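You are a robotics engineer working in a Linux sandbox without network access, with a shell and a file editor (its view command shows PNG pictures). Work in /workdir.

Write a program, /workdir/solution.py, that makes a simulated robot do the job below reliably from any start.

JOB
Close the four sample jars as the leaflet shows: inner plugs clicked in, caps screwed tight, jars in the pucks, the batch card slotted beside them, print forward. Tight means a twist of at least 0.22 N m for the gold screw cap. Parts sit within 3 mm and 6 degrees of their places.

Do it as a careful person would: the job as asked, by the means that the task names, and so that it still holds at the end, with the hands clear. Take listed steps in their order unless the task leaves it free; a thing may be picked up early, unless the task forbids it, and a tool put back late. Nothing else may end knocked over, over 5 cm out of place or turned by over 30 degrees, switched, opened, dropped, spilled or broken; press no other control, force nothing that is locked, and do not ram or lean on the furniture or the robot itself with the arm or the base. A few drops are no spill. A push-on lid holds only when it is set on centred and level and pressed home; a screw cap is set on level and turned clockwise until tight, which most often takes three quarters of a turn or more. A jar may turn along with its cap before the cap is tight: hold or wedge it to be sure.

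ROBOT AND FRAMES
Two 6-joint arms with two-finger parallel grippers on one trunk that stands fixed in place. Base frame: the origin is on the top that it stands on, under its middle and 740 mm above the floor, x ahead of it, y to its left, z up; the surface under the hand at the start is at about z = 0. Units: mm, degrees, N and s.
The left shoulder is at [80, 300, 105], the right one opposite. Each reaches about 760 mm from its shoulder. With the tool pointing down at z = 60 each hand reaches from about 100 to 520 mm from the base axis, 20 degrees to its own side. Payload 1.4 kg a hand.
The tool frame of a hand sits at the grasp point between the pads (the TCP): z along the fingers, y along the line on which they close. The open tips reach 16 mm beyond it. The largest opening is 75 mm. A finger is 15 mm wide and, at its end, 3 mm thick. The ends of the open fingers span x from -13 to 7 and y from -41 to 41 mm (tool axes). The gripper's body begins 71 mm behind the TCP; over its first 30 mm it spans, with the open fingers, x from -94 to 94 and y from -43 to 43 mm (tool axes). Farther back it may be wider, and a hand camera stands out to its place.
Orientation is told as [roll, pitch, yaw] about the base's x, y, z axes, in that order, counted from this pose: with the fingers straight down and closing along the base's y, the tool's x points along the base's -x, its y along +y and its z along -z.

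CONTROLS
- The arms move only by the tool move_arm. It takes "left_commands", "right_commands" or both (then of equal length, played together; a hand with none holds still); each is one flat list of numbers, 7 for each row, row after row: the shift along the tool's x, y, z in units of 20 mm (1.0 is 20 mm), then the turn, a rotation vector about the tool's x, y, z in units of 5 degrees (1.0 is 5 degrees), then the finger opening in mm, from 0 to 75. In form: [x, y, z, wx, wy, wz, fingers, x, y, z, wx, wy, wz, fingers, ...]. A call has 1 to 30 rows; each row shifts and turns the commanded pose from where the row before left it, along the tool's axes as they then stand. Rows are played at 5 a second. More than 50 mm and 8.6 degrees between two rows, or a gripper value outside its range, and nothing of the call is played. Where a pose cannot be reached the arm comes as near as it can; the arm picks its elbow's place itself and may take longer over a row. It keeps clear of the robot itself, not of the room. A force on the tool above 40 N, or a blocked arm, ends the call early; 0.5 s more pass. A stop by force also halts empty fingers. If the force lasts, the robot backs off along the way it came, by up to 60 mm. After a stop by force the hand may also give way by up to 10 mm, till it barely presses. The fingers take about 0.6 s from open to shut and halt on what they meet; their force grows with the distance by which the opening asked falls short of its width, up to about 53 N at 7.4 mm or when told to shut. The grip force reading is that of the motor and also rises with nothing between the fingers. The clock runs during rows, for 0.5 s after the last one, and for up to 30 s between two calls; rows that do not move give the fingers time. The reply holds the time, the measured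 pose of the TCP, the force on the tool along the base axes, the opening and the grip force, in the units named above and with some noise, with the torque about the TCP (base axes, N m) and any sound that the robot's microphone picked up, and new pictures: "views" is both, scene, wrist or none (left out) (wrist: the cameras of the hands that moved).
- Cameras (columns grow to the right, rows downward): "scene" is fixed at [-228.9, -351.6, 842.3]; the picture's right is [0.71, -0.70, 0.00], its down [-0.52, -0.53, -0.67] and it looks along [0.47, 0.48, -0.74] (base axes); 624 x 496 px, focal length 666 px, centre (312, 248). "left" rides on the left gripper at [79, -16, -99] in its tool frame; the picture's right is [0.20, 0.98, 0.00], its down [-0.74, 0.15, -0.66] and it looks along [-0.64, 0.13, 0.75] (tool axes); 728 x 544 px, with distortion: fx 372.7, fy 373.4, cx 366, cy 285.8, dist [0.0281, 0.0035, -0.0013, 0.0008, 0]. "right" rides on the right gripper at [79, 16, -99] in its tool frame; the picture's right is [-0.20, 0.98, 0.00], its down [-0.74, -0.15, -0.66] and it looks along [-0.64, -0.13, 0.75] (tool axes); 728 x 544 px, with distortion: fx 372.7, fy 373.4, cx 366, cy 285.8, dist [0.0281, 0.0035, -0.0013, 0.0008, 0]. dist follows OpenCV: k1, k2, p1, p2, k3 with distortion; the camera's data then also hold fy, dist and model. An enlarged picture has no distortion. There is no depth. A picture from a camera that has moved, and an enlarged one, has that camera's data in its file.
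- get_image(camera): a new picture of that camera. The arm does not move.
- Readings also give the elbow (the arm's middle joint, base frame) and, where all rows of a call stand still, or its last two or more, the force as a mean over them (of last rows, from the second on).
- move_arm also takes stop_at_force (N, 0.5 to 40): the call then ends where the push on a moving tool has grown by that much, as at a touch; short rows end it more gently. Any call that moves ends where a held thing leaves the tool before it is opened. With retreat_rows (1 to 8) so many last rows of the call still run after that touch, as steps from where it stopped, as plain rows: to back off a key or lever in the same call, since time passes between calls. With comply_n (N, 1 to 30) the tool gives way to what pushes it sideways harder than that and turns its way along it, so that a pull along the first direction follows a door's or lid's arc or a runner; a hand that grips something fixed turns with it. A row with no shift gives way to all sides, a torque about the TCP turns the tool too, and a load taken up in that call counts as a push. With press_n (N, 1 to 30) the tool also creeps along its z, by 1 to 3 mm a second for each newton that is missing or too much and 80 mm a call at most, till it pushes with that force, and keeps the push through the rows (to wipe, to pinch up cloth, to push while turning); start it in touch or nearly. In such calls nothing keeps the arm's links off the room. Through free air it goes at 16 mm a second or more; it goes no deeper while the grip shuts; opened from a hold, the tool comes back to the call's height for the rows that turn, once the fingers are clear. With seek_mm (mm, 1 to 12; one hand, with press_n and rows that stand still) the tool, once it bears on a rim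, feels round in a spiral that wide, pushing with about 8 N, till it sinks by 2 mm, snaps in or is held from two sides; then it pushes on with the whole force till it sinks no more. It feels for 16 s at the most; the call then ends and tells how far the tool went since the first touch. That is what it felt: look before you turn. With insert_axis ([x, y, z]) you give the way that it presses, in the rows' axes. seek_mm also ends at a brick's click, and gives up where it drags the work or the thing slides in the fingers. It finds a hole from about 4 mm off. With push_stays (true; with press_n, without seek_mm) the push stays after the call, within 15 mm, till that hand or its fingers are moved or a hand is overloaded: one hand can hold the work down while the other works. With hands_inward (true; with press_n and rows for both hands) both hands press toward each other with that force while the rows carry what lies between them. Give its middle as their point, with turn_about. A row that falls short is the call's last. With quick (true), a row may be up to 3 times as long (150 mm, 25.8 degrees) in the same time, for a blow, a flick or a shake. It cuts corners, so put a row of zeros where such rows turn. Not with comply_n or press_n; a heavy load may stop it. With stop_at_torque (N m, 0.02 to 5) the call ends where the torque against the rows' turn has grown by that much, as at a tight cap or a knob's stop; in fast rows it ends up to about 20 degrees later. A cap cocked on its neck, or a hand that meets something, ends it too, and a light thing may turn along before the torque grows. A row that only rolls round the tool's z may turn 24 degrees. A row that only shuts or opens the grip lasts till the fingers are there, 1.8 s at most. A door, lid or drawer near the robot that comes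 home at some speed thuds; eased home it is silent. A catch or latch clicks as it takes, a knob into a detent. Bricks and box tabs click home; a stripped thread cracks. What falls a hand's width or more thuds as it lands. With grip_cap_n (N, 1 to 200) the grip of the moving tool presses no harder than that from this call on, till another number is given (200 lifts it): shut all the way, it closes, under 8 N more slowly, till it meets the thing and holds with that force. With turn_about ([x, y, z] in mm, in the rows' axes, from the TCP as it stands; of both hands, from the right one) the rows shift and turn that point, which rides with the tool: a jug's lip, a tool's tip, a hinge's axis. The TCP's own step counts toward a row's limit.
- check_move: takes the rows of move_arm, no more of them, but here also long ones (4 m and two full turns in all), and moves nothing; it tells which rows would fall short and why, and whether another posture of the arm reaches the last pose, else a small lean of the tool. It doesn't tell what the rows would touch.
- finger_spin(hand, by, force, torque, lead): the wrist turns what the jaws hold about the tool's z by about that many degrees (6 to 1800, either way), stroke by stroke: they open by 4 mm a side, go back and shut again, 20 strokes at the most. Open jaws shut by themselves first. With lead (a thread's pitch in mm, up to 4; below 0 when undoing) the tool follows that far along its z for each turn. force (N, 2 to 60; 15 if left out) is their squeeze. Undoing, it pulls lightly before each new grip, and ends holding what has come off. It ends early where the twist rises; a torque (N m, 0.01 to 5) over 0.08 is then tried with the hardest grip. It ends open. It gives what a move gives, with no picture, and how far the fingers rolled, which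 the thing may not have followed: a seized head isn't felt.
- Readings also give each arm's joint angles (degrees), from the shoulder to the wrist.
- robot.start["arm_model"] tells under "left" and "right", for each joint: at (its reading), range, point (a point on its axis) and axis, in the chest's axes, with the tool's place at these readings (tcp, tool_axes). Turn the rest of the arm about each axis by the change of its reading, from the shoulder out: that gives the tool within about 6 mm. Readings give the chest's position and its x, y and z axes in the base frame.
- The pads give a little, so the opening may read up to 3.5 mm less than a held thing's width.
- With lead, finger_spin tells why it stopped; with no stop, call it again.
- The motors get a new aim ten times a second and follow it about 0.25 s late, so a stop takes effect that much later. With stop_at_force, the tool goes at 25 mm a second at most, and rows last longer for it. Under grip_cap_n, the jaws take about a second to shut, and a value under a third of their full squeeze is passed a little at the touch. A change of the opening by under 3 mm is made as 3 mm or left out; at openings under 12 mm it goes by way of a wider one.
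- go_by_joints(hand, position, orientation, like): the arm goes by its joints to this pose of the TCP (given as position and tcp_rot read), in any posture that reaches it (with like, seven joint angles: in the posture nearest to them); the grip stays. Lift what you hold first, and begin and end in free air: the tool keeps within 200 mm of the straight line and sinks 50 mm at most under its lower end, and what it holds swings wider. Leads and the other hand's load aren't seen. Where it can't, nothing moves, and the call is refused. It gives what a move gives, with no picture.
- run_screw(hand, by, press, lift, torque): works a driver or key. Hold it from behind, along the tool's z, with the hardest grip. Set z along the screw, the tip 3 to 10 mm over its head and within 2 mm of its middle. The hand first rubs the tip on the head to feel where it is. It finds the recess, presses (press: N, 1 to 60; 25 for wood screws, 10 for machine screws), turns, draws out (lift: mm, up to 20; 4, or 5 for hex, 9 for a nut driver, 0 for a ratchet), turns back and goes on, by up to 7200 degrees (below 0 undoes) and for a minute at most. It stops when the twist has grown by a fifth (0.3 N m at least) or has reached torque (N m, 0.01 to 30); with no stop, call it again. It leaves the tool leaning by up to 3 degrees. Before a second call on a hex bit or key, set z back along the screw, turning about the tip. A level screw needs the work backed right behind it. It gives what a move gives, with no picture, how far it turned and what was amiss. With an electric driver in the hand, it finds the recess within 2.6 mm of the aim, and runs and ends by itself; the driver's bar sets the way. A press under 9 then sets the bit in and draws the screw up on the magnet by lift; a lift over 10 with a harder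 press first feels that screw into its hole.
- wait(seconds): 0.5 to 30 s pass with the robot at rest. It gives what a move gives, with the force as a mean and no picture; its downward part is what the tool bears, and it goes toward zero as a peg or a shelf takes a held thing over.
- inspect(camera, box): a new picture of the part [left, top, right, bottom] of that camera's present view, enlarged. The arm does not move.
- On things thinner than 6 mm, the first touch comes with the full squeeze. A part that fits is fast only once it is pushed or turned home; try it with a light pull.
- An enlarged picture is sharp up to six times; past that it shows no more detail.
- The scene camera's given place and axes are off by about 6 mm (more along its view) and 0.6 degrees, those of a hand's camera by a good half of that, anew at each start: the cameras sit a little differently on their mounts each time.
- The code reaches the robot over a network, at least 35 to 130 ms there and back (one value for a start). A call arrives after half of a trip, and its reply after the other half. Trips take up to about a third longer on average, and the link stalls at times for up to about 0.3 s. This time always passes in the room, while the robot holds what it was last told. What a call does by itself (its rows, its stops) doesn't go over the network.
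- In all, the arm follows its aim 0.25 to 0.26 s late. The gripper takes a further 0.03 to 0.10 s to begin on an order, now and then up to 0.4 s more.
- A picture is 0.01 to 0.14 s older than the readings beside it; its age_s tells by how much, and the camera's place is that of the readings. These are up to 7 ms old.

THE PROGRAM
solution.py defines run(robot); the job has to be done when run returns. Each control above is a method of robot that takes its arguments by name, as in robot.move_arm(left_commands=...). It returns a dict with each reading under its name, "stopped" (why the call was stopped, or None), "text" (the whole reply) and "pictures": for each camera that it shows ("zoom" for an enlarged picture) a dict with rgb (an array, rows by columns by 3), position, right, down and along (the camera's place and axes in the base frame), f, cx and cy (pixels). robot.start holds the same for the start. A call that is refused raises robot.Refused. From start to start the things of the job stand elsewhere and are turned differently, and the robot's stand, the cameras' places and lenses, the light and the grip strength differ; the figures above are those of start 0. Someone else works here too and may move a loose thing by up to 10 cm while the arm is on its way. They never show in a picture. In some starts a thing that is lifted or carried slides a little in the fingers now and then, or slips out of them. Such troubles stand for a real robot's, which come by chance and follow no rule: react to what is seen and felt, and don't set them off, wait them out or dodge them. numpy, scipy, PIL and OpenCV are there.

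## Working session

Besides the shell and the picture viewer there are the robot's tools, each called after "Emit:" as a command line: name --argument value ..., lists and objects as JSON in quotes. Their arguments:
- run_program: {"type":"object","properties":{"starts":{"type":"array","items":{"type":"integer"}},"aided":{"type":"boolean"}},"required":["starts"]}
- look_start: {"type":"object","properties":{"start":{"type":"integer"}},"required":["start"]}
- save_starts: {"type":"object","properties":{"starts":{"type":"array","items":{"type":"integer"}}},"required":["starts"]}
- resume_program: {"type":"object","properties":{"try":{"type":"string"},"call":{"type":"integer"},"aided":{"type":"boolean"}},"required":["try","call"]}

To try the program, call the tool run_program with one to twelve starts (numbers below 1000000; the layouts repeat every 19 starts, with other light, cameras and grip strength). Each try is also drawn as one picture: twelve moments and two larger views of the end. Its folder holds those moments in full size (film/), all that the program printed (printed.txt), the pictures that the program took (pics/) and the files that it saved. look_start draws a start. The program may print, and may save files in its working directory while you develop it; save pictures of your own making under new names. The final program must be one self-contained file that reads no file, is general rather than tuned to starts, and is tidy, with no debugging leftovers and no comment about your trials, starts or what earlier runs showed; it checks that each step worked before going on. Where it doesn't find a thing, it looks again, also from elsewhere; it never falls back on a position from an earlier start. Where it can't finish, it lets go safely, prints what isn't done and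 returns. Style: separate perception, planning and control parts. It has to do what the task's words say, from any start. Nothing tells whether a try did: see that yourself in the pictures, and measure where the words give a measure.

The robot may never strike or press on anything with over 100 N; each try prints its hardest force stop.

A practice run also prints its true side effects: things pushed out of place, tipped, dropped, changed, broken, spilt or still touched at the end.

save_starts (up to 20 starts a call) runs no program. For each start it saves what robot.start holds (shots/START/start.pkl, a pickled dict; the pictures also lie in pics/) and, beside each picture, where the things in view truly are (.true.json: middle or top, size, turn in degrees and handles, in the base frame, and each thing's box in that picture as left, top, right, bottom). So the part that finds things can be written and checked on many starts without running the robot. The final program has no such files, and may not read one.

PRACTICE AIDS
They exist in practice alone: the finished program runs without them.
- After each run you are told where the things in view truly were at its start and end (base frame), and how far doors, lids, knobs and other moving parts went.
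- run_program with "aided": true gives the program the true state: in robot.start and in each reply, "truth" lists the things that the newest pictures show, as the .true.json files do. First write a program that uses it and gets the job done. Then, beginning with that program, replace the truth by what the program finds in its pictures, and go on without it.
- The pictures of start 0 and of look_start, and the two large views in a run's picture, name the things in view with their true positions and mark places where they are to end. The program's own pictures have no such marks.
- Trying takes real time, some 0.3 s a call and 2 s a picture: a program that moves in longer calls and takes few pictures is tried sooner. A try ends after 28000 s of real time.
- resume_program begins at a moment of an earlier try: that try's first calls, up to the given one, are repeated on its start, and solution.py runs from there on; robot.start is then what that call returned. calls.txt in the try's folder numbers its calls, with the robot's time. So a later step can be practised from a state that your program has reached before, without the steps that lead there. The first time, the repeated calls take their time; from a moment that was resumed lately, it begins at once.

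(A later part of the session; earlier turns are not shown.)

View /workdir/v/a.png

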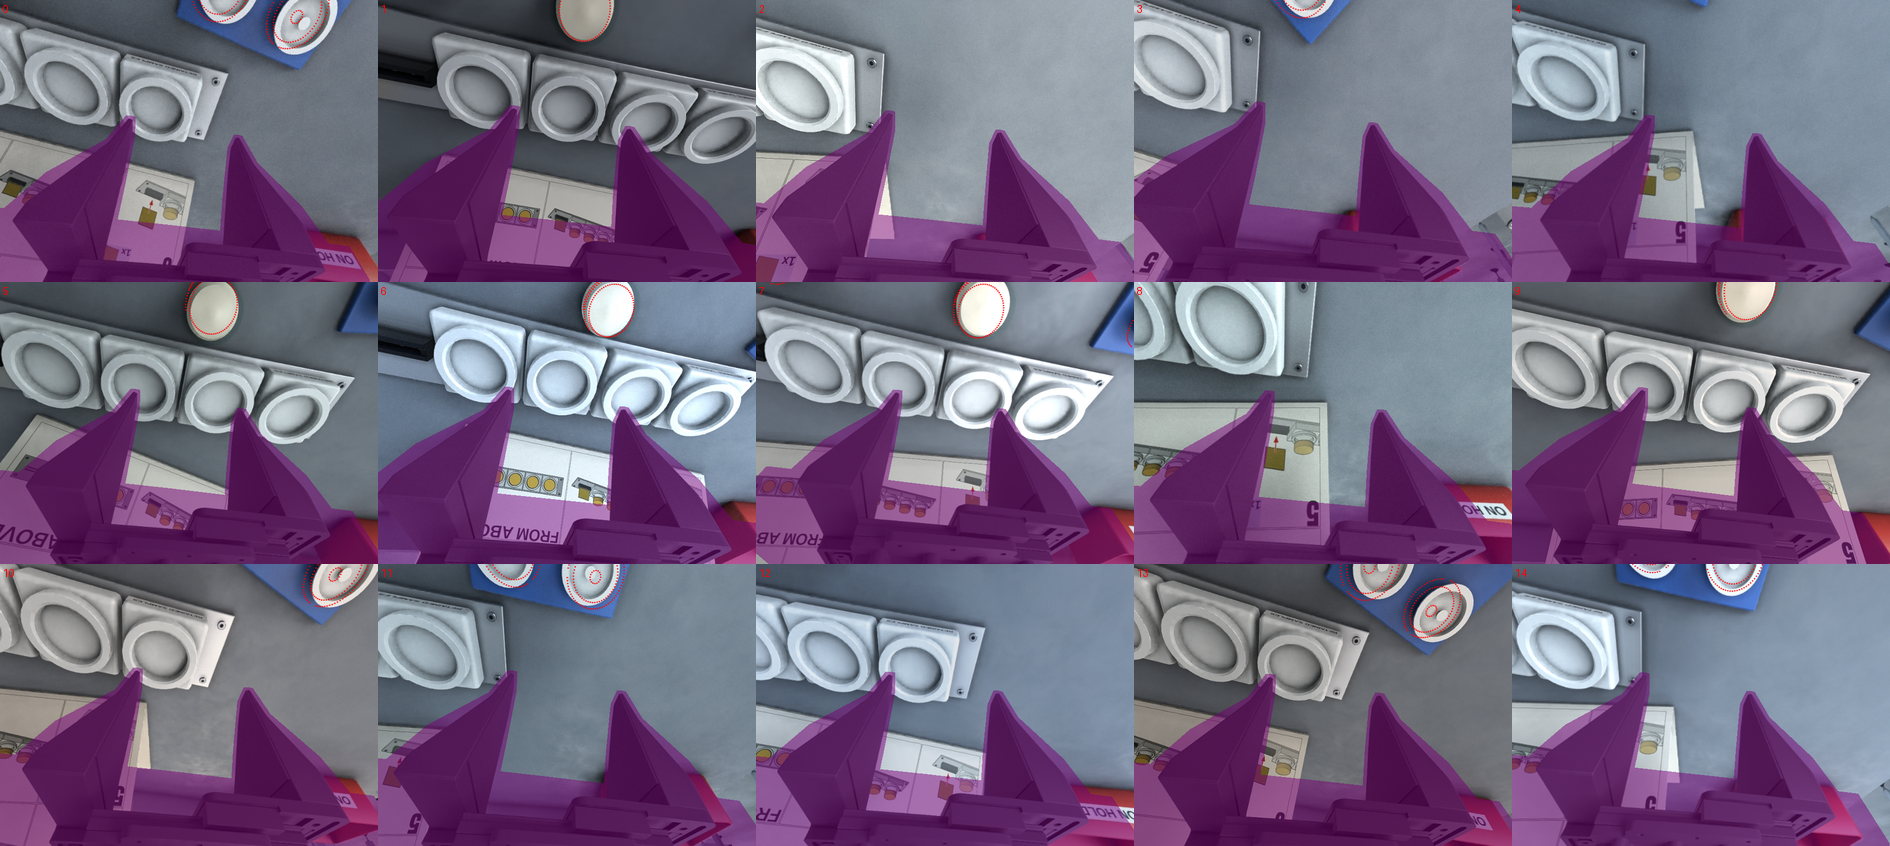

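```bash
cd /workdir && ls -la . src dev runs && cat src/10_geometry.py
```

```text
.:
total 44
drwxr-xr-x  9 agent agent 4096 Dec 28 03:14 .
drwxr-xr-x 22 root  root  4096 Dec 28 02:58 ..
drwxr-xr-x  2 agent agent 4096 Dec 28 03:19 dev
drwxr-xr-x  2 agent agent 4096 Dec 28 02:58 pics
drwxr-xr-x  6 agent agent 4096 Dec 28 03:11 runs
drwxr-xr-x 21 agent agent 4096 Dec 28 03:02 shots
-rw-r--r--  1 agent agent 2724 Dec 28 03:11 solution.py
drwxr-xr-x  2 agent agent 4096 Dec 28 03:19 src
drwxr-xr-x  3 agent agent 4096 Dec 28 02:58 start0
drwxr-xr-x  2 agent agent 4096 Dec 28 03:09 v

dev:
total 80
drwxr-xr-x 2 agent agent 4096 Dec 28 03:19 .
drwxr-xr-x 9 agent agent 4096 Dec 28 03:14 ..
-rw-r--r-- 1 agent agent 1262 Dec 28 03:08 ba.py
-rw-r--r-- 1 agent agent 5366 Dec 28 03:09 ba2.py
-rw-r--r-- 1 agent agent 1727 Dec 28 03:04 base.py
-rw-r--r-- 1 agent agent  924 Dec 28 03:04 e1.py
-rw-r--r-- 1 agent agent 1722 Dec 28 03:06 e2.py
-rw-r--r-- 1 agent agent  997 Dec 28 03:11 e3.py
-rw-r--r-- 1 agent agent 3074 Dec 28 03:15 fing.py
-rw-r--r-- 1 agent agent 1908 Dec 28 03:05 kin0.py
-rw-r--r-- 1 agent agent 1079 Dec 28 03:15 lib.py
-rw-r--r-- 1 agent agent 1967 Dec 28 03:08 meas.py
-rw-r--r-- 1 agent agent  822 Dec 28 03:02 mont.py
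-rw-r--r-- 1 agent agent 2325 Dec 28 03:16 prof.py
-rw-r--r-- 1 agent agent 1326 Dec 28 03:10 racks.py
-rw-r--r-- 1 agent agent 1037 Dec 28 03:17 slot.py
-rw-r--r-- 1 agent agent 1022 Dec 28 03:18 t_find.py
-rw-r--r-- 1 agent agent  868 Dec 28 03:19 t_first.py
-rw-r--r-- 1 agent agent  719 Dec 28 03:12 tips.py

runs:
total 24
drwxr-xr-x 6 agent agent 4096 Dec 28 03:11 .
drwxr-xr-x 9 agent agent 4096 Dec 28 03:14 ..
drwxr-xr-x 4 agent agent 4096 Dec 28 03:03 002_start14
drwxr-xr-x 4 agent agent 4096 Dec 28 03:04 003_start0
drwxr-xr-x 4 agent agent 4096 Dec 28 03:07 004_start14
drwxr-xr-x 4 agent agent 4096 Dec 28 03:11 005_start14

src:
total 48
drwxr-xr-x 2 agent agent  4096 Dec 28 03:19 .
drwxr-xr-x 9 agent agent  4096 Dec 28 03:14 ..
-rw-r--r-- 1 agent agent  6353 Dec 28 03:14 10_geometry.py
-rw-r--r-- 1 agent agent  9562 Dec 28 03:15 20_vision.py
-rw-r--r-- 1 agent agent 14242 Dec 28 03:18 30_parts.py
-rw-r--r-- 1 agent agent  3603 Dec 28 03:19 40_calibration.py
import math
from dataclasses import dataclass, field

import cv2
import numpy as np
from scipy.ndimage import gaussian_filter1d, map_coordinates, maximum_filter
from scipy.spatial.transform import Rotation

# =============================================================================
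# Geometry (mm and degrees; a pose is a 4 x 4 matrix, a twist is shift + turn)
# =============================================================================

UP = np.array([0.0, 0.0, 1.0])
FINGERS_DOWN = np.diag([-1.0, 1.0, -1.0])


def turn(vector):
    """Rotation matrix of a rotation vector."""
    return cv2.Rodrigues(np.radians(np.asarray(vector, float)))[0]


def turn_vector(matrix):
    return np.degrees(Rotation.from_matrix(matrix).as_rotvec())


def pose(position=(0, 0, 0), rotation=None):
    result = np.eye(4)
    result[:3, 3] = position
    if rotation is not None:
        result[:3, :3] = rotation
    return result


def inverse(a):
    return pose(-a[:3, :3].T @ a[:3, 3], a[:3, :3].T)


def apply(a, points):
    return np.asarray(points, float) @ a[:3, :3].T + a[:3, 3]


def shifted(a, shift):
    return pose(a[:3, 3] + shift, a[:3, :3])


def raised(a, height):
    return shifted(a, height * UP)


def twist_pose(twist):
    return pose(twist[:3], turn(twist[3:]))


def twist_between(a, b):
    """The twist, in the axes of pose a, that leads to pose b."""
    step = inverse(a) @ b
    return np.r_[step[:3, 3], turn_vector(step[:3, :3])]


def twist_transfer(a):
    """Matrix that rewrites a small twist of frame a as one of its parent frame."""
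    rotation = a[:3, :3]
    result = np.zeros((6, 6))
    result[:3, :3] = result[3:, 3:] = rotation
    result[:3, 3:] = np.radians(np.cross(a[:3, 3], rotation.T).T)
    return result


def turned_about(a, point, vector):
    """Pose a, turned about a point; the point and the rotation vector are in the parent frame."""
    rotation = turn(vector)
    return pose(point + rotation @ (a[:3, 3] - point), rotation @ a[:3, :3])


def hand_rotation(heading, lean):
    """Fingers down, hand turned to a heading, fingertips swung forward by the lean."""
    return turn([0, 0, heading]) @ turn([0, -lean, 0]) @ FINGERS_DOWN


def bearing(vector):
    return math.degrees(math.atan2(vector[1], vector[0]))


def direction(angle):
    return np.array([math.cos(math.radians(angle)), math.sin(math.radians(angle)), 0.0])


def wrapped(angle):
    return (angle + 180.0) % 360.0 - 180.0


def tilt_of(a):
    return math.degrees(math.acos(np.clip(a[2, 2], -1, 1)))


def gap(a, b):
    """Horizontal distance between two points."""
    return math.hypot(a[0] - b[0], a[1] - b[1])


def spread(*deviations):
    """Covariance with these standard deviations."""
    return np.diag(np.square(np.array(deviations, float)))


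class Kinematics:
    """Forward and inverse kinematics of one arm, from the robot's own description."""

    JOINTS = [0, 1, 3, 4, 5, 6]

    def __init__(self, start, side):
        model = start["arm_model"][side]
        chest = pose(start["chest position"], np.array(start["chest axes"]).T)
        self.zero = np.array(model["at"])[self.JOINTS]
        self.limits = np.array(model["range"])[self.JOINTS]
        self.points = apply(chest, np.array(model["point"])[self.JOINTS])
        axes = np.array(model["axis"])[self.JOINTS] @ chest[:3, :3].T
        self.axes = axes / np.linalg.norm(axes, axis=1)[:, None]
        tool_axes = Rotation.from_matrix(np.array(model["tool_axes"]).T).as_matrix()
        self.tool = chest @ pose(model["tcp"], tool_axes)
        self.base = self.points[0] * [1, 1, 0]
        self._measure_links()

    def _measure_links(self):
        """Link geometry in a reference posture: arm pointing ahead, wrist not swung aside."""
        self.reference = self.zero.copy()
        self.reference[0] -= (bearing(self.axes[1]) - 90.0) / self.axes[0, 2]
        self.reference[4] = self.limits[4].mean()
        tool, points, axes = self.chain(self.reference)
        centre = points[5] + axes[5] * ((points[4] - points[5]) @ axes[5])
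        self.wrist_in_tool = apply(inverse(tool), centre)
        self.wrist_axes = np.array([axes[4], axes[1], np.cross(axes[4], axes[1])]).T
        self.roll_sign = np.sign(axes[5] @ self.wrist_axes[:, 2])
        self.reference_rotation = tool[:3, :3]
        plane = [complex(p[2], p[0] - self.base[0]) for p in (*points[1:4], centre)]
        self.shoulder, self.links = plane[0], np.diff(plane)

    def chain(self, angles):
        """The tool's pose, and a point on and the direction of each joint's axis."""
        moved, points, axes = np.eye(4), [], []
        for point, axis, change in zip(self.points, self.axes, angles - self.zero):
            points.append(apply(moved, point))
            axes.append(moved[:3, :3] @ axis)
            moved = moved @ turned_about(np.eye(4), point, axis * change)
        return moved @ self.tool, np.array(points), np.array(axes)

    def solve(self, tool):
        """Joint angles for a tool pose (elbow up), and how many degrees they keep from their limits."""
        centre = apply(tool, self.wrist_in_tool) - self.base
        swing = bearing(centre)
        wrist = self.wrist_axes.T @ turn([0, 0, -swing]) @ tool[:3, :3] @ self.reference_rotation.T @ self.wrist_axes
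        pitch = math.atan2(wrist[0, 2], wrist[2, 2])
        aside = math.asin(np.clip(-wrist[1, 2], -1, 1))
        roll = math.atan2(wrist[1, 0], wrist[1, 1])
        reach = complex(centre[2], math.hypot(centre[0], centre[1])) - self.shoulder - self.links[2] * np.exp(1j * pitch)
        upper, fore = abs(self.links[0]), abs(self.links[1])
        cosine = (abs(reach) ** 2 - upper ** 2 - fore ** 2) / (2 * upper * fore)
        bend = math.acos(np.clip(cosine, -1, 1))
        upper_angle = np.angle(reach) - math.atan2(fore * math.sin(bend), upper + fore * math.cos(bend))
        first = upper_angle - np.angle(self.links[0])
        second = upper_angle + bend - np.angle(self.links[1])
        changes = np.degrees([0, first, second - first, pitch - second, aside, roll * self.roll_sign])
        changes[0] = swing * self.axes[0, 2]
        angles = wrapped(self.reference + changes)
        margin = min((angles - self.limits[:, 0]).min(), (self.limits[:, 1] - angles).min(), math.degrees(bend) - 18.0)
        return angles, margin if abs(cosine) <= 1 else -90.0
```

```bash
cd /workdir && cat src/20_vision.py src/40_calibration.py
```

```text
# =============================================================================
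# Perception: pictures, outlines, and fitting one to the other
# =============================================================================

class View:
    """One picture with its lens and the pose that its camera is believed to have."""

    def __init__(self, picture):
        self.rgb = picture["rgb"]
        self.image = cv2.GaussianBlur(self.rgb.astype(np.float32), (0, 0), 0.7)
        self.size = np.array(self.rgb.shape[1::-1])
        self.focal = np.array([picture["f"], picture.get("fy", picture["f"])], float)
        self.centre = np.array([picture["cx"], picture["cy"]]) - 0.5
        self.distortion = np.array(picture.get("dist", [0] * 5), float)
        axes = np.array([picture["right"], picture["down"], picture["along"]]).T
        self.told_pose = pose(picture["position"], Rotation.from_matrix(axes).as_matrix())
        self.pose = self.told_pose
        self.hidden = np.zeros(self.rgb.shape[:2], bool)

    def pixels(self, local):
        """Pixels of points given in the camera's frame; points behind it land far outside."""
        depth = np.maximum(local[..., 2], 1.0)
        x, y = np.clip(local[..., 0] / depth, -3, 3), np.clip(local[..., 1] / depth, -3, 3)
        k1, k2, p1, p2 = self.distortion[:4]
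        r2 = x * x + y * y
        gain = 1 + k1 * r2 + k2 * r2 * r2
        bent = np.stack([x * gain + 2 * p1 * x * y + p2 * (r2 + 2 * x * x),
                         y * gain + p1 * (r2 + 2 * y * y) + 2 * p2 * x * y], -1)
        return np.where(local[..., 2:] > 1.0, bent * self.focal + self.centre, -1e4)

    def project(self, points):
        return self.pixels(apply(inverse(self.pose), points))

    def shows(self, pixels, border=2):
        """Which pixels lie in the picture and are not hidden by the camera's own hand."""
        inside = ((pixels >= border) & (pixels < self.size - 1 - border)).all(-1)
        index = np.clip(pixels, 0, self.size - 1).astype(int)
        return inside & ~self.hidden[index[..., 1], index[..., 0]]

    def sample(self, pixels):
        flat = pixels.reshape(-1, 2)[:, ::-1].T
        planes = [map_coordinates(self.image[..., c], flat, order=1, mode="nearest") for c in range(3)]
        return np.stack(planes, -1).reshape(pixels.shape[:-1] + (3,))

    def colours(self, points):
        """Colours at those of the points that the picture shows."""
        pixels = self.project(points)
        return self.sample(pixels[self.shows(pixels)])


@dataclass
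class Outline:
    """Points on a thing's visible edges.

    `across` points over the edge, along the surface; `step` is +1 where it gets
    brighter that way, -1 where it gets darker and 0 where either may happen.
    """
    points: np.ndarray
    along: np.ndarray
    across: np.ndarray
    step: np.ndarray

    @classmethod
    def joined(cls, parts):
        return cls(*(np.concatenate([getattr(p, name) for p in parts]) for name in cls.__annotations__))

    @classmethod
    def circle(cls, centre, radius, step=0, count=72):
        angles = (np.arange(count) + 0.5) * 2 * np.pi / count
        outward = np.c_[np.cos(angles), np.sin(angles), np.zeros(count)]
        return cls(np.add(centre, radius * outward), np.cross(UP, outward), outward, np.full(count, step))

    @classmethod
    def line(cls, first, last, across, step=0, spacing=2.5):
        span = np.subtract(last, first)
        count = max(2, round(np.linalg.norm(span) / spacing))
        points = first + np.linspace(0, 1, count)[:, None] * span
        along = np.tile(span / np.linalg.norm(span), (count, 1))
        return cls(points, along, np.tile(np.asarray(across, float), (count, 1)), np.full(count, step))

    def where(self, keep):
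        return Outline(self.points[keep], self.along[keep], self.across[keep], self.step[keep])

    def facing(self, eye, low, high=1.0):
        """The points whose `across` is turned toward the eye by a cosine between low and high."""
        toward = (eye - self.points) * [1, 1, 0]
        cosine = (toward * self.across).sum(1) / np.maximum(np.linalg.norm(toward, axis=1), 1e-6)
        return self.where((cosine >= low) & (cosine <= high))

    def clear_of(self, eye, cylinders):
        """The points that no upright cylinder (x, y, radius, bottom, top) hides from the eye."""
        keep = np.ones(len(self.points), bool)
        ray = eye - self.points
        flat = np.maximum((ray[:, :2] ** 2).sum(1), 1e-6)
        for x, y, radius, bottom, top in cylinders:
            enter, leave = [np.clip((z - self.points[:, 2]) / ray[:, 2], 0, 1) for z in (bottom, top)]
            offset = np.array([x, y]) - self.points[:, :2]
            nearest = np.clip((offset * ray[:, :2]).sum(1) / flat, enter, leave)
            keep &= (np.linalg.norm(offset - nearest[:, None] * ray[:, :2], axis=1) > radius) | (leave <= enter)
        return self.where(keep)


@dataclass
class Fit:
    """A thing's pose in the camera's frame, and how well the picture bears it out."""
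    in_camera: np.ndarray
    information: np.ndarray
    support: float
    count: int

    def good(self, support, count):
        return self.support >= support and self.count >= count


class EdgeFitter:
    """Moves an outline until it lies on the edges of a picture."""

    WEAKEST_EDGE = 1.5      # grey levels per pixel
    EDGE_NOISE = 0.35       # pixels
    INDEPENDENT_POINTS = 60

    def __init__(self, view, outline_for):
        """`outline_for(eye)` gives the outline as seen from a point in the thing's own frame."""
        self.view, self.outline_for = view, outline_for

    def _visible(self, in_camera):
        outline = self.outline_for(inverse(in_camera)[:3, 3])
        outline = outline.where(self.view.shows(self.view.pixels(apply(in_camera, outline.points)), border=4))
        at, ahead, beyond = [self.view.pixels(apply(in_camera, outline.points + 0.1 * offset))
                             for offset in (0.0, outline.along, outline.across)]
        normal = (ahead - at)[:, ::-1] * [1, -1]
        normal /= np.maximum(np.linalg.norm(normal, axis=1), 1e-9)[:, None]
        normal *= np.where(((beyond - at) * normal).sum(1) < 0, -1, 1)[:, None]
        return outline, at, normal

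    def _edge_strength(self, outline, at, normal, offsets):
        profile = self.view.sample(at[:, None] + normal[:, None] * offsets[None, :, None])
        spacing = offsets[1] - offsets[0]
        slope = gaussian_filter1d(profile, 0.5 / spacing, axis=1, order=1, mode="nearest") / spacing
        either_way = np.sqrt((slope ** 2).mean(2))
        return np.where(outline.step[:, None] == 0, either_way, slope.mean(2) * outline.step[:, None])

    def _jacobian(self, in_camera, points, normal):
        local = apply(in_camera, points)
        scaled = normal * self.view.focal / local[:, 2:]
        pull = np.c_[scaled, -(scaled * local[:, :2]).sum(1) / local[:, 2]] @ in_camera[:3, :3]
        return np.c_[pull, np.radians(np.cross(points, pull))]

    def search(self, guess, spans, stride):
        """The best of a grid of shifts of the guess, up to `spans` along the thing's axes."""
        outline, at, normal = self._visible(guess)
        if len(at) < 10:
            return guess
        grid = [np.arange(-(span // stride), span // stride + 1) * stride for span in spans]
        shifts = np.stack(np.meshgrid(*grid), -1).reshape(-1, 3)
        moves = self._jacobian(guess, outline.points, normal)[:, :3] @ shifts.T
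        reach = math.ceil(min(np.abs(moves).max(), 60.0)) + 2
        strength = self._edge_strength(outline, at, normal, np.arange(-reach, reach + 0.1, 0.5))
        strength = gaussian_filter1d(strength / (np.abs(strength) + 6.0), 1.5, axis=1)
        index = np.clip(np.round((moves + reach) * 2).astype(int), 0, strength.shape[1] - 1)
        return guess @ pose(shifts[np.take_along_axis(strength, index, 1).sum(0).argmax()])

    def refine(self, guess, covariance, first=None, reaches=(5.0, 4.0, 3.0, 2.0, 2.0, 1.5)):
        """Robust least squares on the edges near the outline; `covariance` is that of the guess."""
        current = guess if first is None else first
        prior = np.linalg.inv(covariance)
        for reach in reaches:
            outline, at, normal = self._visible(current)
            if len(at) < 10:
                return Fit(guess, np.zeros((6, 6)), 0.0, 0)
            offsets = np.arange(-reach - 0.75, reach + 0.8, 0.25)
            strength = self._edge_strength(outline, at, normal, offsets)
            peak = (strength[:, 1:-1] >= strength[:, :-2]) & (strength[:, 1:-1] > strength[:, 2:])
            merit = np.where(peak, strength[:, 1:-1], 0.0) * np.exp(-0.5 * (offsets[1:-1] / reach) ** 2)
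            found = merit.max(1) > self.WEAKEST_EDGE
            miss = offsets[1:-1][merit.argmax(1)]
            jacobian = self._jacobian(current, outline.points, normal)
            worth = found * min(1.0, self.INDEPENDENT_POINTS / max(found.sum(), 1)) / self.EDGE_NOISE ** 2
            back, change = twist_between(current, guess), np.zeros(6)
            for _ in range(4):
                weight = worth / (1 + ((miss - jacobian @ change) / (0.3 * reach)) ** 2)
                information = jacobian.T @ (jacobian * weight[:, None])
                change = np.linalg.solve(information + prior, jacobian.T @ (weight * miss) + prior @ back)
            current = current @ twist_pose(change)
        close = found & (np.abs(miss - jacobian @ change) < 0.8)
        return Fit(current, information, close.mean(), int(close.sum()))


# ---------------------------------------------- where a hand and its camera truly are

class Calibration:
    """Kalman filter for the difference between an arm's readings and its true pose.

    The state holds the joints' zero errors, their sag under the arm's weight, their
    play, and small twists of the arm's base and of the hand on the wrist.
    """

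    ZERO, SAG, PLAY, BASE, HAND = slice(0, 6), slice(6, 9), slice(9, 15), slice(15, 21), slice(21, 27)
    PLAY_DEGREES = np.array([0.12, 0.08, 0.08, 0.15, 0.25, 0.25])

    def __init__(self, kinematics):
        self.kinematics = kinematics
        self.state = np.zeros(27)
        self.covariance = spread(1, 1, 1, 2, 2, 2, 0.7, 0.7, 0.7, *self.PLAY_DEGREES,
                                 4, 4, 1.5, 0.3, 0.3, 0.5, 1, 1, 1, 0.6, 0.6, 0.6)
        self.angles = kinematics.zero.copy()

    def _joint_errors(self, angles, state):
        tool, points, axes = self.kinematics.chain(angles)
        masses = ((points[3], 1.0), ((points[5] + tool[:3, 3]) / 2, 1.0))
        errors = state[self.ZERO] + state[self.PLAY]
        for joint in (1, 2, 3):
            moment = sum(np.cross(at - points[joint], -mass * UP) @ axes[joint] for at, mass in masses)
            errors[joint] += state[self.SAG][joint - 1] * moment / (700.0, 500.0, 150.0)[joint - 1]
        return errors

    def _base(self, state):
        base = pose(self.kinematics.base)
        return base @ twist_pose(state[self.BASE]) @ inverse(base)

    def true_pose(self, reading, state=None):
        state = self.state if state is None else state
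        angles = self.kinematics.solve(reading)[0]
        tool = self.kinematics.chain(angles + self._joint_errors(angles, state))[0]
        return self._base(state) @ tool @ twist_pose(state[self.HAND])

    def reading_for(self, tool):
        """The pose that the arm has to read for the hand to be truly at `tool`."""
        reading = tool
        for _ in range(3):
            reading = reading @ inverse(self.true_pose(reading)) @ tool
        return reading

    def _sensitivity(self, reading):
        here = self.true_pose(reading)
        return np.array([twist_between(here, self.true_pose(reading, self.state + 0.01 * unit)) / 0.01
                         for unit in np.eye(len(self.state))]).T

    def uncertainty(self, reading):
        """Covariance of the true pose, as a twist in the tool's axes."""
        sensitivity = self._sensitivity(reading)
        return sensitivity @ self.covariance @ sensitivity.T

    def moved_to(self, reading):
        """A joint that has turned may lie anywhere in its play again."""
        angles = self.kinematics.solve(reading)[0]
        kept = np.ones(len(self.state))
        kept[self.PLAY] = np.exp(-np.abs(angles - self.angles) / 12.0 - 0.02)
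        self.angles = angles
        self.state *= kept
        self.covariance *= np.outer(kept, kept)
        self.covariance[self.PLAY, self.PLAY] += np.diag((1 - kept[self.PLAY] ** 2) * self.PLAY_DEGREES ** 2)

    def learn(self, reading, seen, information):
        """Take in a sighting of the true tool pose, with its information matrix in the tool's axes."""
        prior, weight = self.state.copy(), np.linalg.inv(self.covariance)
        for _ in range(2):
            sensitivity = self._sensitivity(reading)
            miss = twist_between(self.true_pose(reading), seen)
            self.covariance = np.linalg.inv(weight + sensitivity.T @ information @ sensitivity)
            self.state = self.state + self.covariance @ (sensitivity.T @ information @ miss + weight @ (prior - self.state))
```

```bash
cd /workdir && cat src/30_parts.py
```

```text
# ----------------------------------------------------------------- the parts
# A part's frame has its origin in the middle of its underside, z up.

JAR_RADIUS, JAR_HEIGHT = 27.0, 41.0
PLUG_RADIUS, PLUG_HEIGHT, PLUG_FLOOR = 22.3, 7.0, 1.2
CAP_RADIUS, CAP_HEIGHT = 28.0, 21.0
PEDESTAL_HEIGHT = 20.0
CARD_WIDTH, CARD_HEIGHT, CARD_FOOT = 60.0, 70.0, 12.0
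STAND_HEIGHT = 28.0

# The rack's frame: on the table under the middle of the four pucks, x away from its front.
PUCK_PITCH, PUCK_TOP, PUCK_FLOOR = 84.0, 41.0, 29.5
PUCKS = [np.array([0.0, (1.5 - k) * PUCK_PITCH, 0.0]) for k in range(4)]
SLOT, SLOT_TOP, SLOT_HALF = np.array([0.0, -212.0, 0.0]), 27.5, (7.5, 36.0)
PLATE_TOP = 6.0

FINGER_TIP = 16.0


def jar_outline(eye):
    """The glass hardly shows, so this is the outline of the cream in it."""
    top = Outline.circle([0, 0, 31.2], 19.0)
    shoulder = Outline.circle([0, 0, 23.4], 22.35).clear_of(eye, [(0, 0, 19.5, 24, 31.2)])
    return Outline.joined([top, shoulder.facing(eye, -0.3), Outline.circle([0, 0, 9.4], 22.3, -1).facing(eye, 0.35)])


def plug_outline(eye):
    return Outline.joined([Outline.circle([0, 0, PLUG_HEIGHT], PLUG_RADIUS).facing(eye, -1, -0.1),
                           Outline.circle([0, 0, 5.7], PLUG_RADIUS).facing(eye, 0.1),
                           Outline.circle([0, 0, PLUG_HEIGHT], 17.4, 1, 56),
                           Outline.circle([0, 0, PLUG_HEIGHT], 4.2, -1, 16)])


def cap_outline(eye):
    return Outline.joined([Outline.circle([0, 0, CAP_HEIGHT], 24.55),
                           Outline.circle([0, 0, 20.3], 27.6).facing(eye, -1, 0.0),
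                           Outline.circle([0, 0, 16.0], 27.75).facing(eye, 0.35)])


def card_outline(eye, lowest):
    """Top and side edges of the card's face (x is its normal), down to a height."""
    toward, half = (1.0 if eye[0] > 0 else -1.0), CARD_WIDTH / 2
    edges = [Outline.line([-toward, -half + 1, CARD_HEIGHT], [-toward, half - 1, CARD_HEIGHT], UP, spacing=1.5)]
    for side in (-1, 1):
        face = -toward if eye[1] * side > half else toward
        edges.append(Outline.line([face, side * half, lowest], [face, side * half, CARD_HEIGHT - 1], [0, side, 0], spacing=1.5))
    if lowest < 2:
        edges.append(Outline.line([toward, -half + 1, 0], [toward, half - 1, 0], -UP, spacing=1.5))
    return Outline.joined(edges)


def rack_outline(eye, cylinders=()):
    edges = []
    for puck in PUCKS:
        edges += [Outline.circle(puck + PUCK_TOP * UP, 36.4), Outline.circle(puck + PUCK_TOP * UP, 29.55, count=48),
                  Outline.circle(puck + 39.0 * UP, 27.45)]
    for axis, side in ((0, -1), (0, 1), (1, -1)):
        outward, along = side * np.eye(3)[axis], np.eye(3)[1 - axis] * (SLOT_HALF[1 - axis] - 2)
        middle = SLOT + outward * SLOT_HALF[axis]
        middle[2] = PLATE_TOP if (eye - middle) @ outward > 0 else SLOT_TOP
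        edges.append(Outline.line(middle - along, middle + along, outward, 1))
    return Outline.joined(edges).clear_of(eye, cylinders)


def fingers_outline(opening):
    """The fingers as their own hand's camera sees them, in the tool's frame."""
    edges = []
    for side in (-1, 1):
        def corner(x, thickness, z):
            return np.array([x, side * (opening / 2 + 0.55 + thickness), z])
        slope = [corner(-9.0, 0, 15), corner(-19.55, 0, 3), corner(-35.3, 0, -20)]
        back = [corner(4.65, 2.85, 14), corner(5.55, 6.85, -12.2), corner(6.35, 15.5, -35)]
        edges += [Outline.line(a, b, [-1, 0, 1], 1, 1.7) for a, b in zip(slope, slope[1:])]
        edges += [Outline.line(a, b, [0, side, 0], 1, 1.7) for a, b in zip(back, back[1:])]
        edges.append(Outline.line(corner(4.6, 0.4, FINGER_TIP), corner(4.6, 1.2, FINGER_TIP), UP, 1, 0.2))
    return Outline.joined(edges)


def hand_mask(view, tool_in_camera, opening):
    """The pixels that the hand covers in its own camera's picture, with a small margin."""
    sections = [(FINGER_TIP, 5, -8, 3.5), (-12, 6, -31, 7.5), (-42, 8, -52, 23), (-72, 8, -60, 30)]
    solids = [[(x, y, z) for x in (-60, 12) for y in np.arange(-70, 71, 20) for z in (-62, -80)]]
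    for side in (-1, 1):
        for pair in zip(sections, sections[1:]):
            solids.append([(x, side * (opening / 2 + y), z) for z, back, front, thickness in pair
                           for x, y in ((back, 0), (back, thickness), (front, 0))])
    mask = np.zeros(view.hidden.shape, np.uint8)
    for solid in solids:
        corners = view.pixels(apply(tool_in_camera, solid))
        cv2.fillConvexPoly(mask, cv2.convexHull(corners.round().astype(np.int32)), 1)
    return cv2.dilate(mask, np.ones((9, 9), np.uint8)) > 0


# ------------------------------------------------------------ finding things

WORK_AREA = (30.0, 680.0, -520.0, 760.0)


def brightness(colours):
    return np.mean(colours, -1)


def warmth(colours):
    """How much redder than blue, on a log scale, so that a colour cast only shifts it."""
    return np.log((colours[..., 0] + 8.0) / (colours[..., 2] + 8.0))


class TopView:
    """A picture laid onto a level plane; rows run along x, columns along y."""

    def __init__(self, view, height, area, cell=1.5):
        self.cell = cell
        self.points = np.stack(np.meshgrid(np.arange(area[0], area[1], cell), np.arange(area[2], area[3], cell),
                                           [height], indexing="ij"), -1)[:, :, 0]
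        pixels = view.project(self.points).astype(np.float32)
        self.shown = view.shows(pixels)
        self.colour = cv2.GaussianBlur(cv2.remap(view.image, pixels, None, cv2.INTER_LINEAR), (0, 0), 0.6)

    def ring_response(self, rings):
        """How well each cell suits as the centre of these (radius, step) brightness edges."""
        grey = brightness(self.colour)
        slopes = np.stack([cv2.Sobel(grey, cv2.CV_32F, 0, 1), cv2.Sobel(grey, cv2.CV_32F, 1, 0)]) / 8
        slopes *= cv2.erode(self.shown.astype(np.uint8), np.ones((5, 5), np.uint8)) / (np.hypot(*slopes) + 3.0)
        half = int(max(radius for radius, _ in rings) / self.cell) + 4
        offsets = np.mgrid[-half:half + 1, -half:half + 1] * self.cell
        distance = np.hypot(*offsets) + 1e-6
        kernel = sum(step * np.exp(-0.5 * ((distance - radius) / 1.3) ** 2) for radius, step in rings)
        kernel /= np.abs(kernel).sum()
        return sum(cv2.filter2D(s, -1, kernel * o / distance, borderType=cv2.BORDER_CONSTANT)
                   for s, o in zip(slopes, offsets))

    def peaks(self, response, least, most):
        found = np.argwhere((response == maximum_filter(response, round(20 / self.cell))) & (response > least))
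        found = sorted(map(tuple, found), key=lambda cell: -response[cell])
        return [self.points[cell] for cell in found[:most]]


def ring_colours(view, part, radii, height):
    rings = [Outline.circle(height * UP, radius, count=32).points for radius in radii]
    return view.colours(apply(part, np.concatenate(rings)))


def looks_like_jar(view, part, table):
    cream = ring_colours(view, part, (6, 11, 16), 31.5)
    if len(cream) < 30:
        return False
    light = brightness(cream)
    return (0.1 < np.median(warmth(cream)) - warmth(table) < 0.6 and np.median(light) > 1.15 * brightness(table)
            and np.percentile(light, 10) > 0.7 * np.median(light))


def looks_like_plug(view, part, table):
    flange = ring_colours(view, part, (19.8,), PLUG_HEIGHT)
    return (len(flange) >= 10 and abs(np.median(warmth(flange)) - warmth(table) - 0.1) < 0.3
            and np.percentile(brightness(flange), 20) > 1.15 * brightness(table))


def looks_like_cap(view, part, table):
    top = ring_colours(view, part, (10, 16, 21), 18.0)
    wall = Outline.circle([0, 0, 0], CAP_RADIUS).facing(apply(inverse(part), view.pose[:3, 3]), 0.4).points
    side = view.colours(apply(part, np.concatenate([wall + z * UP for z in (5, 8, 11)])))
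    return any(len(gold) >= 15 and np.median(warmth(gold)) - warmth(table) > 0.45 for gold in (top, side))


@dataclass(frozen=True)
class RoundPart:
    """What is known of a kind of round part, for finding and for holding it."""
    name: str
    outline: object
    looks_right: object
    rings: tuple            # (radius, step) of the edges in its top face
    ring_height: float
    stands_at: tuple        # heights at which its underside may be found
    radius: float
    height: float
    grip_width: float
    grip_opening: float
    grip_force: float
    tips_at: float          # height of the lowest point of the fingertips in the part's frame


JAR = RoundPart("jar", jar_outline, looks_like_jar, ((19.3, -1),), 31.2, (0.0,),
                JAR_RADIUS, JAR_HEIGHT, 54.0, 75.0, 30.0, 14.0)
PLUG = RoundPart("plug", plug_outline, looks_like_plug, ((22.5, -1), (17.0, 0.6)), PLUG_HEIGHT, (PEDESTAL_HEIGHT, 0.0),
                 PLUG_RADIUS, PLUG_HEIGHT, 8.4, 18.0, 30.0, 1.5)
CAP = RoundPart("cap", cap_outline, looks_like_cap, ((28.0, -1), (24.0, 0.5)), CAP_HEIGHT, (0.0,),
                CAP_RADIUS, CAP_HEIGHT, 56.0, 75.0, 40.0, 6.0)


@dataclass
class Sighting:
    pose: np.ndarray
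    support: float

    @property
    def position(self):
        return self.pose[:3, 3]


def table_colour(view):
    """The commonest colour of the work area, which is mostly bare table."""
    top = TopView(view, 0.0, WORK_AREA, 6.0)
    colours = top.colour[top.shown]
    if len(colours) < 20:
        return np.median(view.image.reshape(-1, 3), 0)
    features = np.c_[np.log(brightness(colours) + 8) / 0.25, warmth(colours) / 0.06]
    some = features[::max(1, len(features) // 150)]
    near = np.linalg.norm(features[:, None] - some, axis=2) < 1
    return np.median(colours[near[:, near.sum(0).argmax()]], 0)


def distinct(sightings, apart=30.0):
    kept = []
    for sighting in sorted(sightings, key=lambda s: -s.support):
        if all(gap(sighting.position, other.position) > apart for other in kept):
            kept.append(sighting)
    return kept


def find_round_parts(view, kind, area, most=14):
    """All upright parts of a kind that the picture shows in an area."""
    table, sightings = table_colour(view), []
    for height in kind.stands_at:
        top = TopView(view, height + kind.ring_height, area)
        for point in top.peaks(top.ring_response(kind.rings), 0.17, most):
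            guess = inverse(view.pose) @ pose([point[0], point[1], height])
            fit = EdgeFitter(view, kind.outline).refine(guess, spread(3, 3, 0.7, 0.3, 0.3, 0.01), reaches=(4.0, 3.0, 2.0, 1.5))
            found = view.pose @ fit.in_camera
            if fit.good(0.55, 45) and kind.looks_right(view, found, table):
                sightings.append(Sighting(found, fit.support))
    return distinct(sightings)


def find_rack(view):
    """The rack's pose: four rings in a row with the black slot at their right end."""
    top = TopView(view, PUCK_TOP, WORK_AREA, 2.0)
    rings = top.ring_response(((37.0, -1), (28.0, 1)))
    block = TopView(view, SLOT_TOP - 6, WORK_AREA, 2.0)
    black = block.shown & (brightness(block.colour) < 0.45 * brightness(table_colour(view)))
    black = cv2.blur(black.astype(np.float32), (25, 5))
    candidates = []
    for yaw in np.arange(-30.0, 30.1, 1.5):
        def seen_from_middle(field_, place):
            dx, dy, _ = turn([0, 0, yaw]) @ place / top.cell
            return cv2.warpAffine(field_, np.float32([[1, 0, -dy], [0, 1, -dx]]), field_.shape[::-1])
        score = sum(seen_from_middle(rings, puck) for puck in PUCKS) + 0.25 * seen_from_middle(black, SLOT)
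        cell = np.unravel_index(score.argmax(), score.shape)
        candidates.append((score[cell], pose(top.points[cell] * [1, 1, 0], turn([0, 0, yaw]))))
    guess = inverse(view.pose) @ max(candidates, key=lambda c: c[0])[1]
    fit = EdgeFitter(view, rack_outline).refine(guess, spread(4, 4, 0.1, 0.05, 0.05, 1.5), reaches=(4.0, 3.0, 2.0, 1.5))
    return Sighting(view.pose @ fit.in_camera, fit.support) if fit.good(0.3, 200) else None


def yellowness(colours, table):
    """Above 1 for the card's yellow, about 0 for the table and the other grey things."""
    return warmth(colours) - warmth(table)


def find_card(view, area):
    """The card upright in its stand: the upright rectangle that best covers a yellow patch."""
    table = table_colour(view)
    yellow = (yellowness(view.image, table) > 0.9) & (view.image[..., 1] > 0.7 * view.image[..., 0]) & ~view.hidden
    black = brightness(view.image) < 0.5 * brightness(table)
    top = TopView(view, CARD_FOOT + 48, area, 2.0)
    pixels = np.clip(view.project(top.points), 0, view.size - 1).astype(int)
    patch = cv2.GaussianBlur((yellow[pixels[..., 1], pixels[..., 0]] & top.shown).astype(np.float32), (0, 0), 4.0)

    def grid(ys, zs):
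        return np.array([[0, y, z] for y in ys for z in zs], float)
    face = grid(np.linspace(-27.5, 27.5, 9), np.linspace(44, 67, 5))
    beside = np.r_[grid((-34, 34), np.linspace(26, 68, 7)), grid(np.linspace(-28, 28, 9), (76,))]
    stand = grid(np.linspace(-32, 32, 9), (0, 8))
    shifts = np.array([[x, y, 0] for x in range(-24, 25, 3) for y in range(-24, 25, 3)], float)

    def share(mask, points):
        pixels = view.project(points)
        shown = view.shows(pixels)
        index = np.clip(pixels, 0, view.size - 1).round().astype(int)
        return (mask[index[..., 1], index[..., 0]] & shown).sum(-1) / np.maximum(shown.sum(-1), 0.6 * shown.shape[-1])

    candidates = []
    for point in top.peaks(patch, 0.15, 10):
        places = shifts + [point[0], point[1], CARD_FOOT]
        for yaw in range(-90, 90, 6):
            at = [places[:, None] + points @ turn([0, 0, yaw]).T for points in (face, beside, stand)]
            score = share(yellow, at[0]) - share(yellow, at[1]) + share(black, at[2])
            candidates.append((score.max(), pose(places[score.argmax()], turn([0, 0, yaw]))))
    score, guess = max(candidates, key=lambda c: c[0], default=(0, None))
    if score < 1.15:
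        return None
    fitter = EdgeFitter(view, lambda eye: card_outline(eye, STAND_HEIGHT - CARD_FOOT + 8))
    fit = fitter.refine(inverse(view.pose) @ guess, spread(4, 4, 0.5, 0.3, 0.5, 8), reaches=(7.0, 5.0, 4.0, 3.0, 2.0, 1.5))
    return Sighting(view.pose @ fit.in_camera, fit.support) if fit.good(0.5, 35) else None
```

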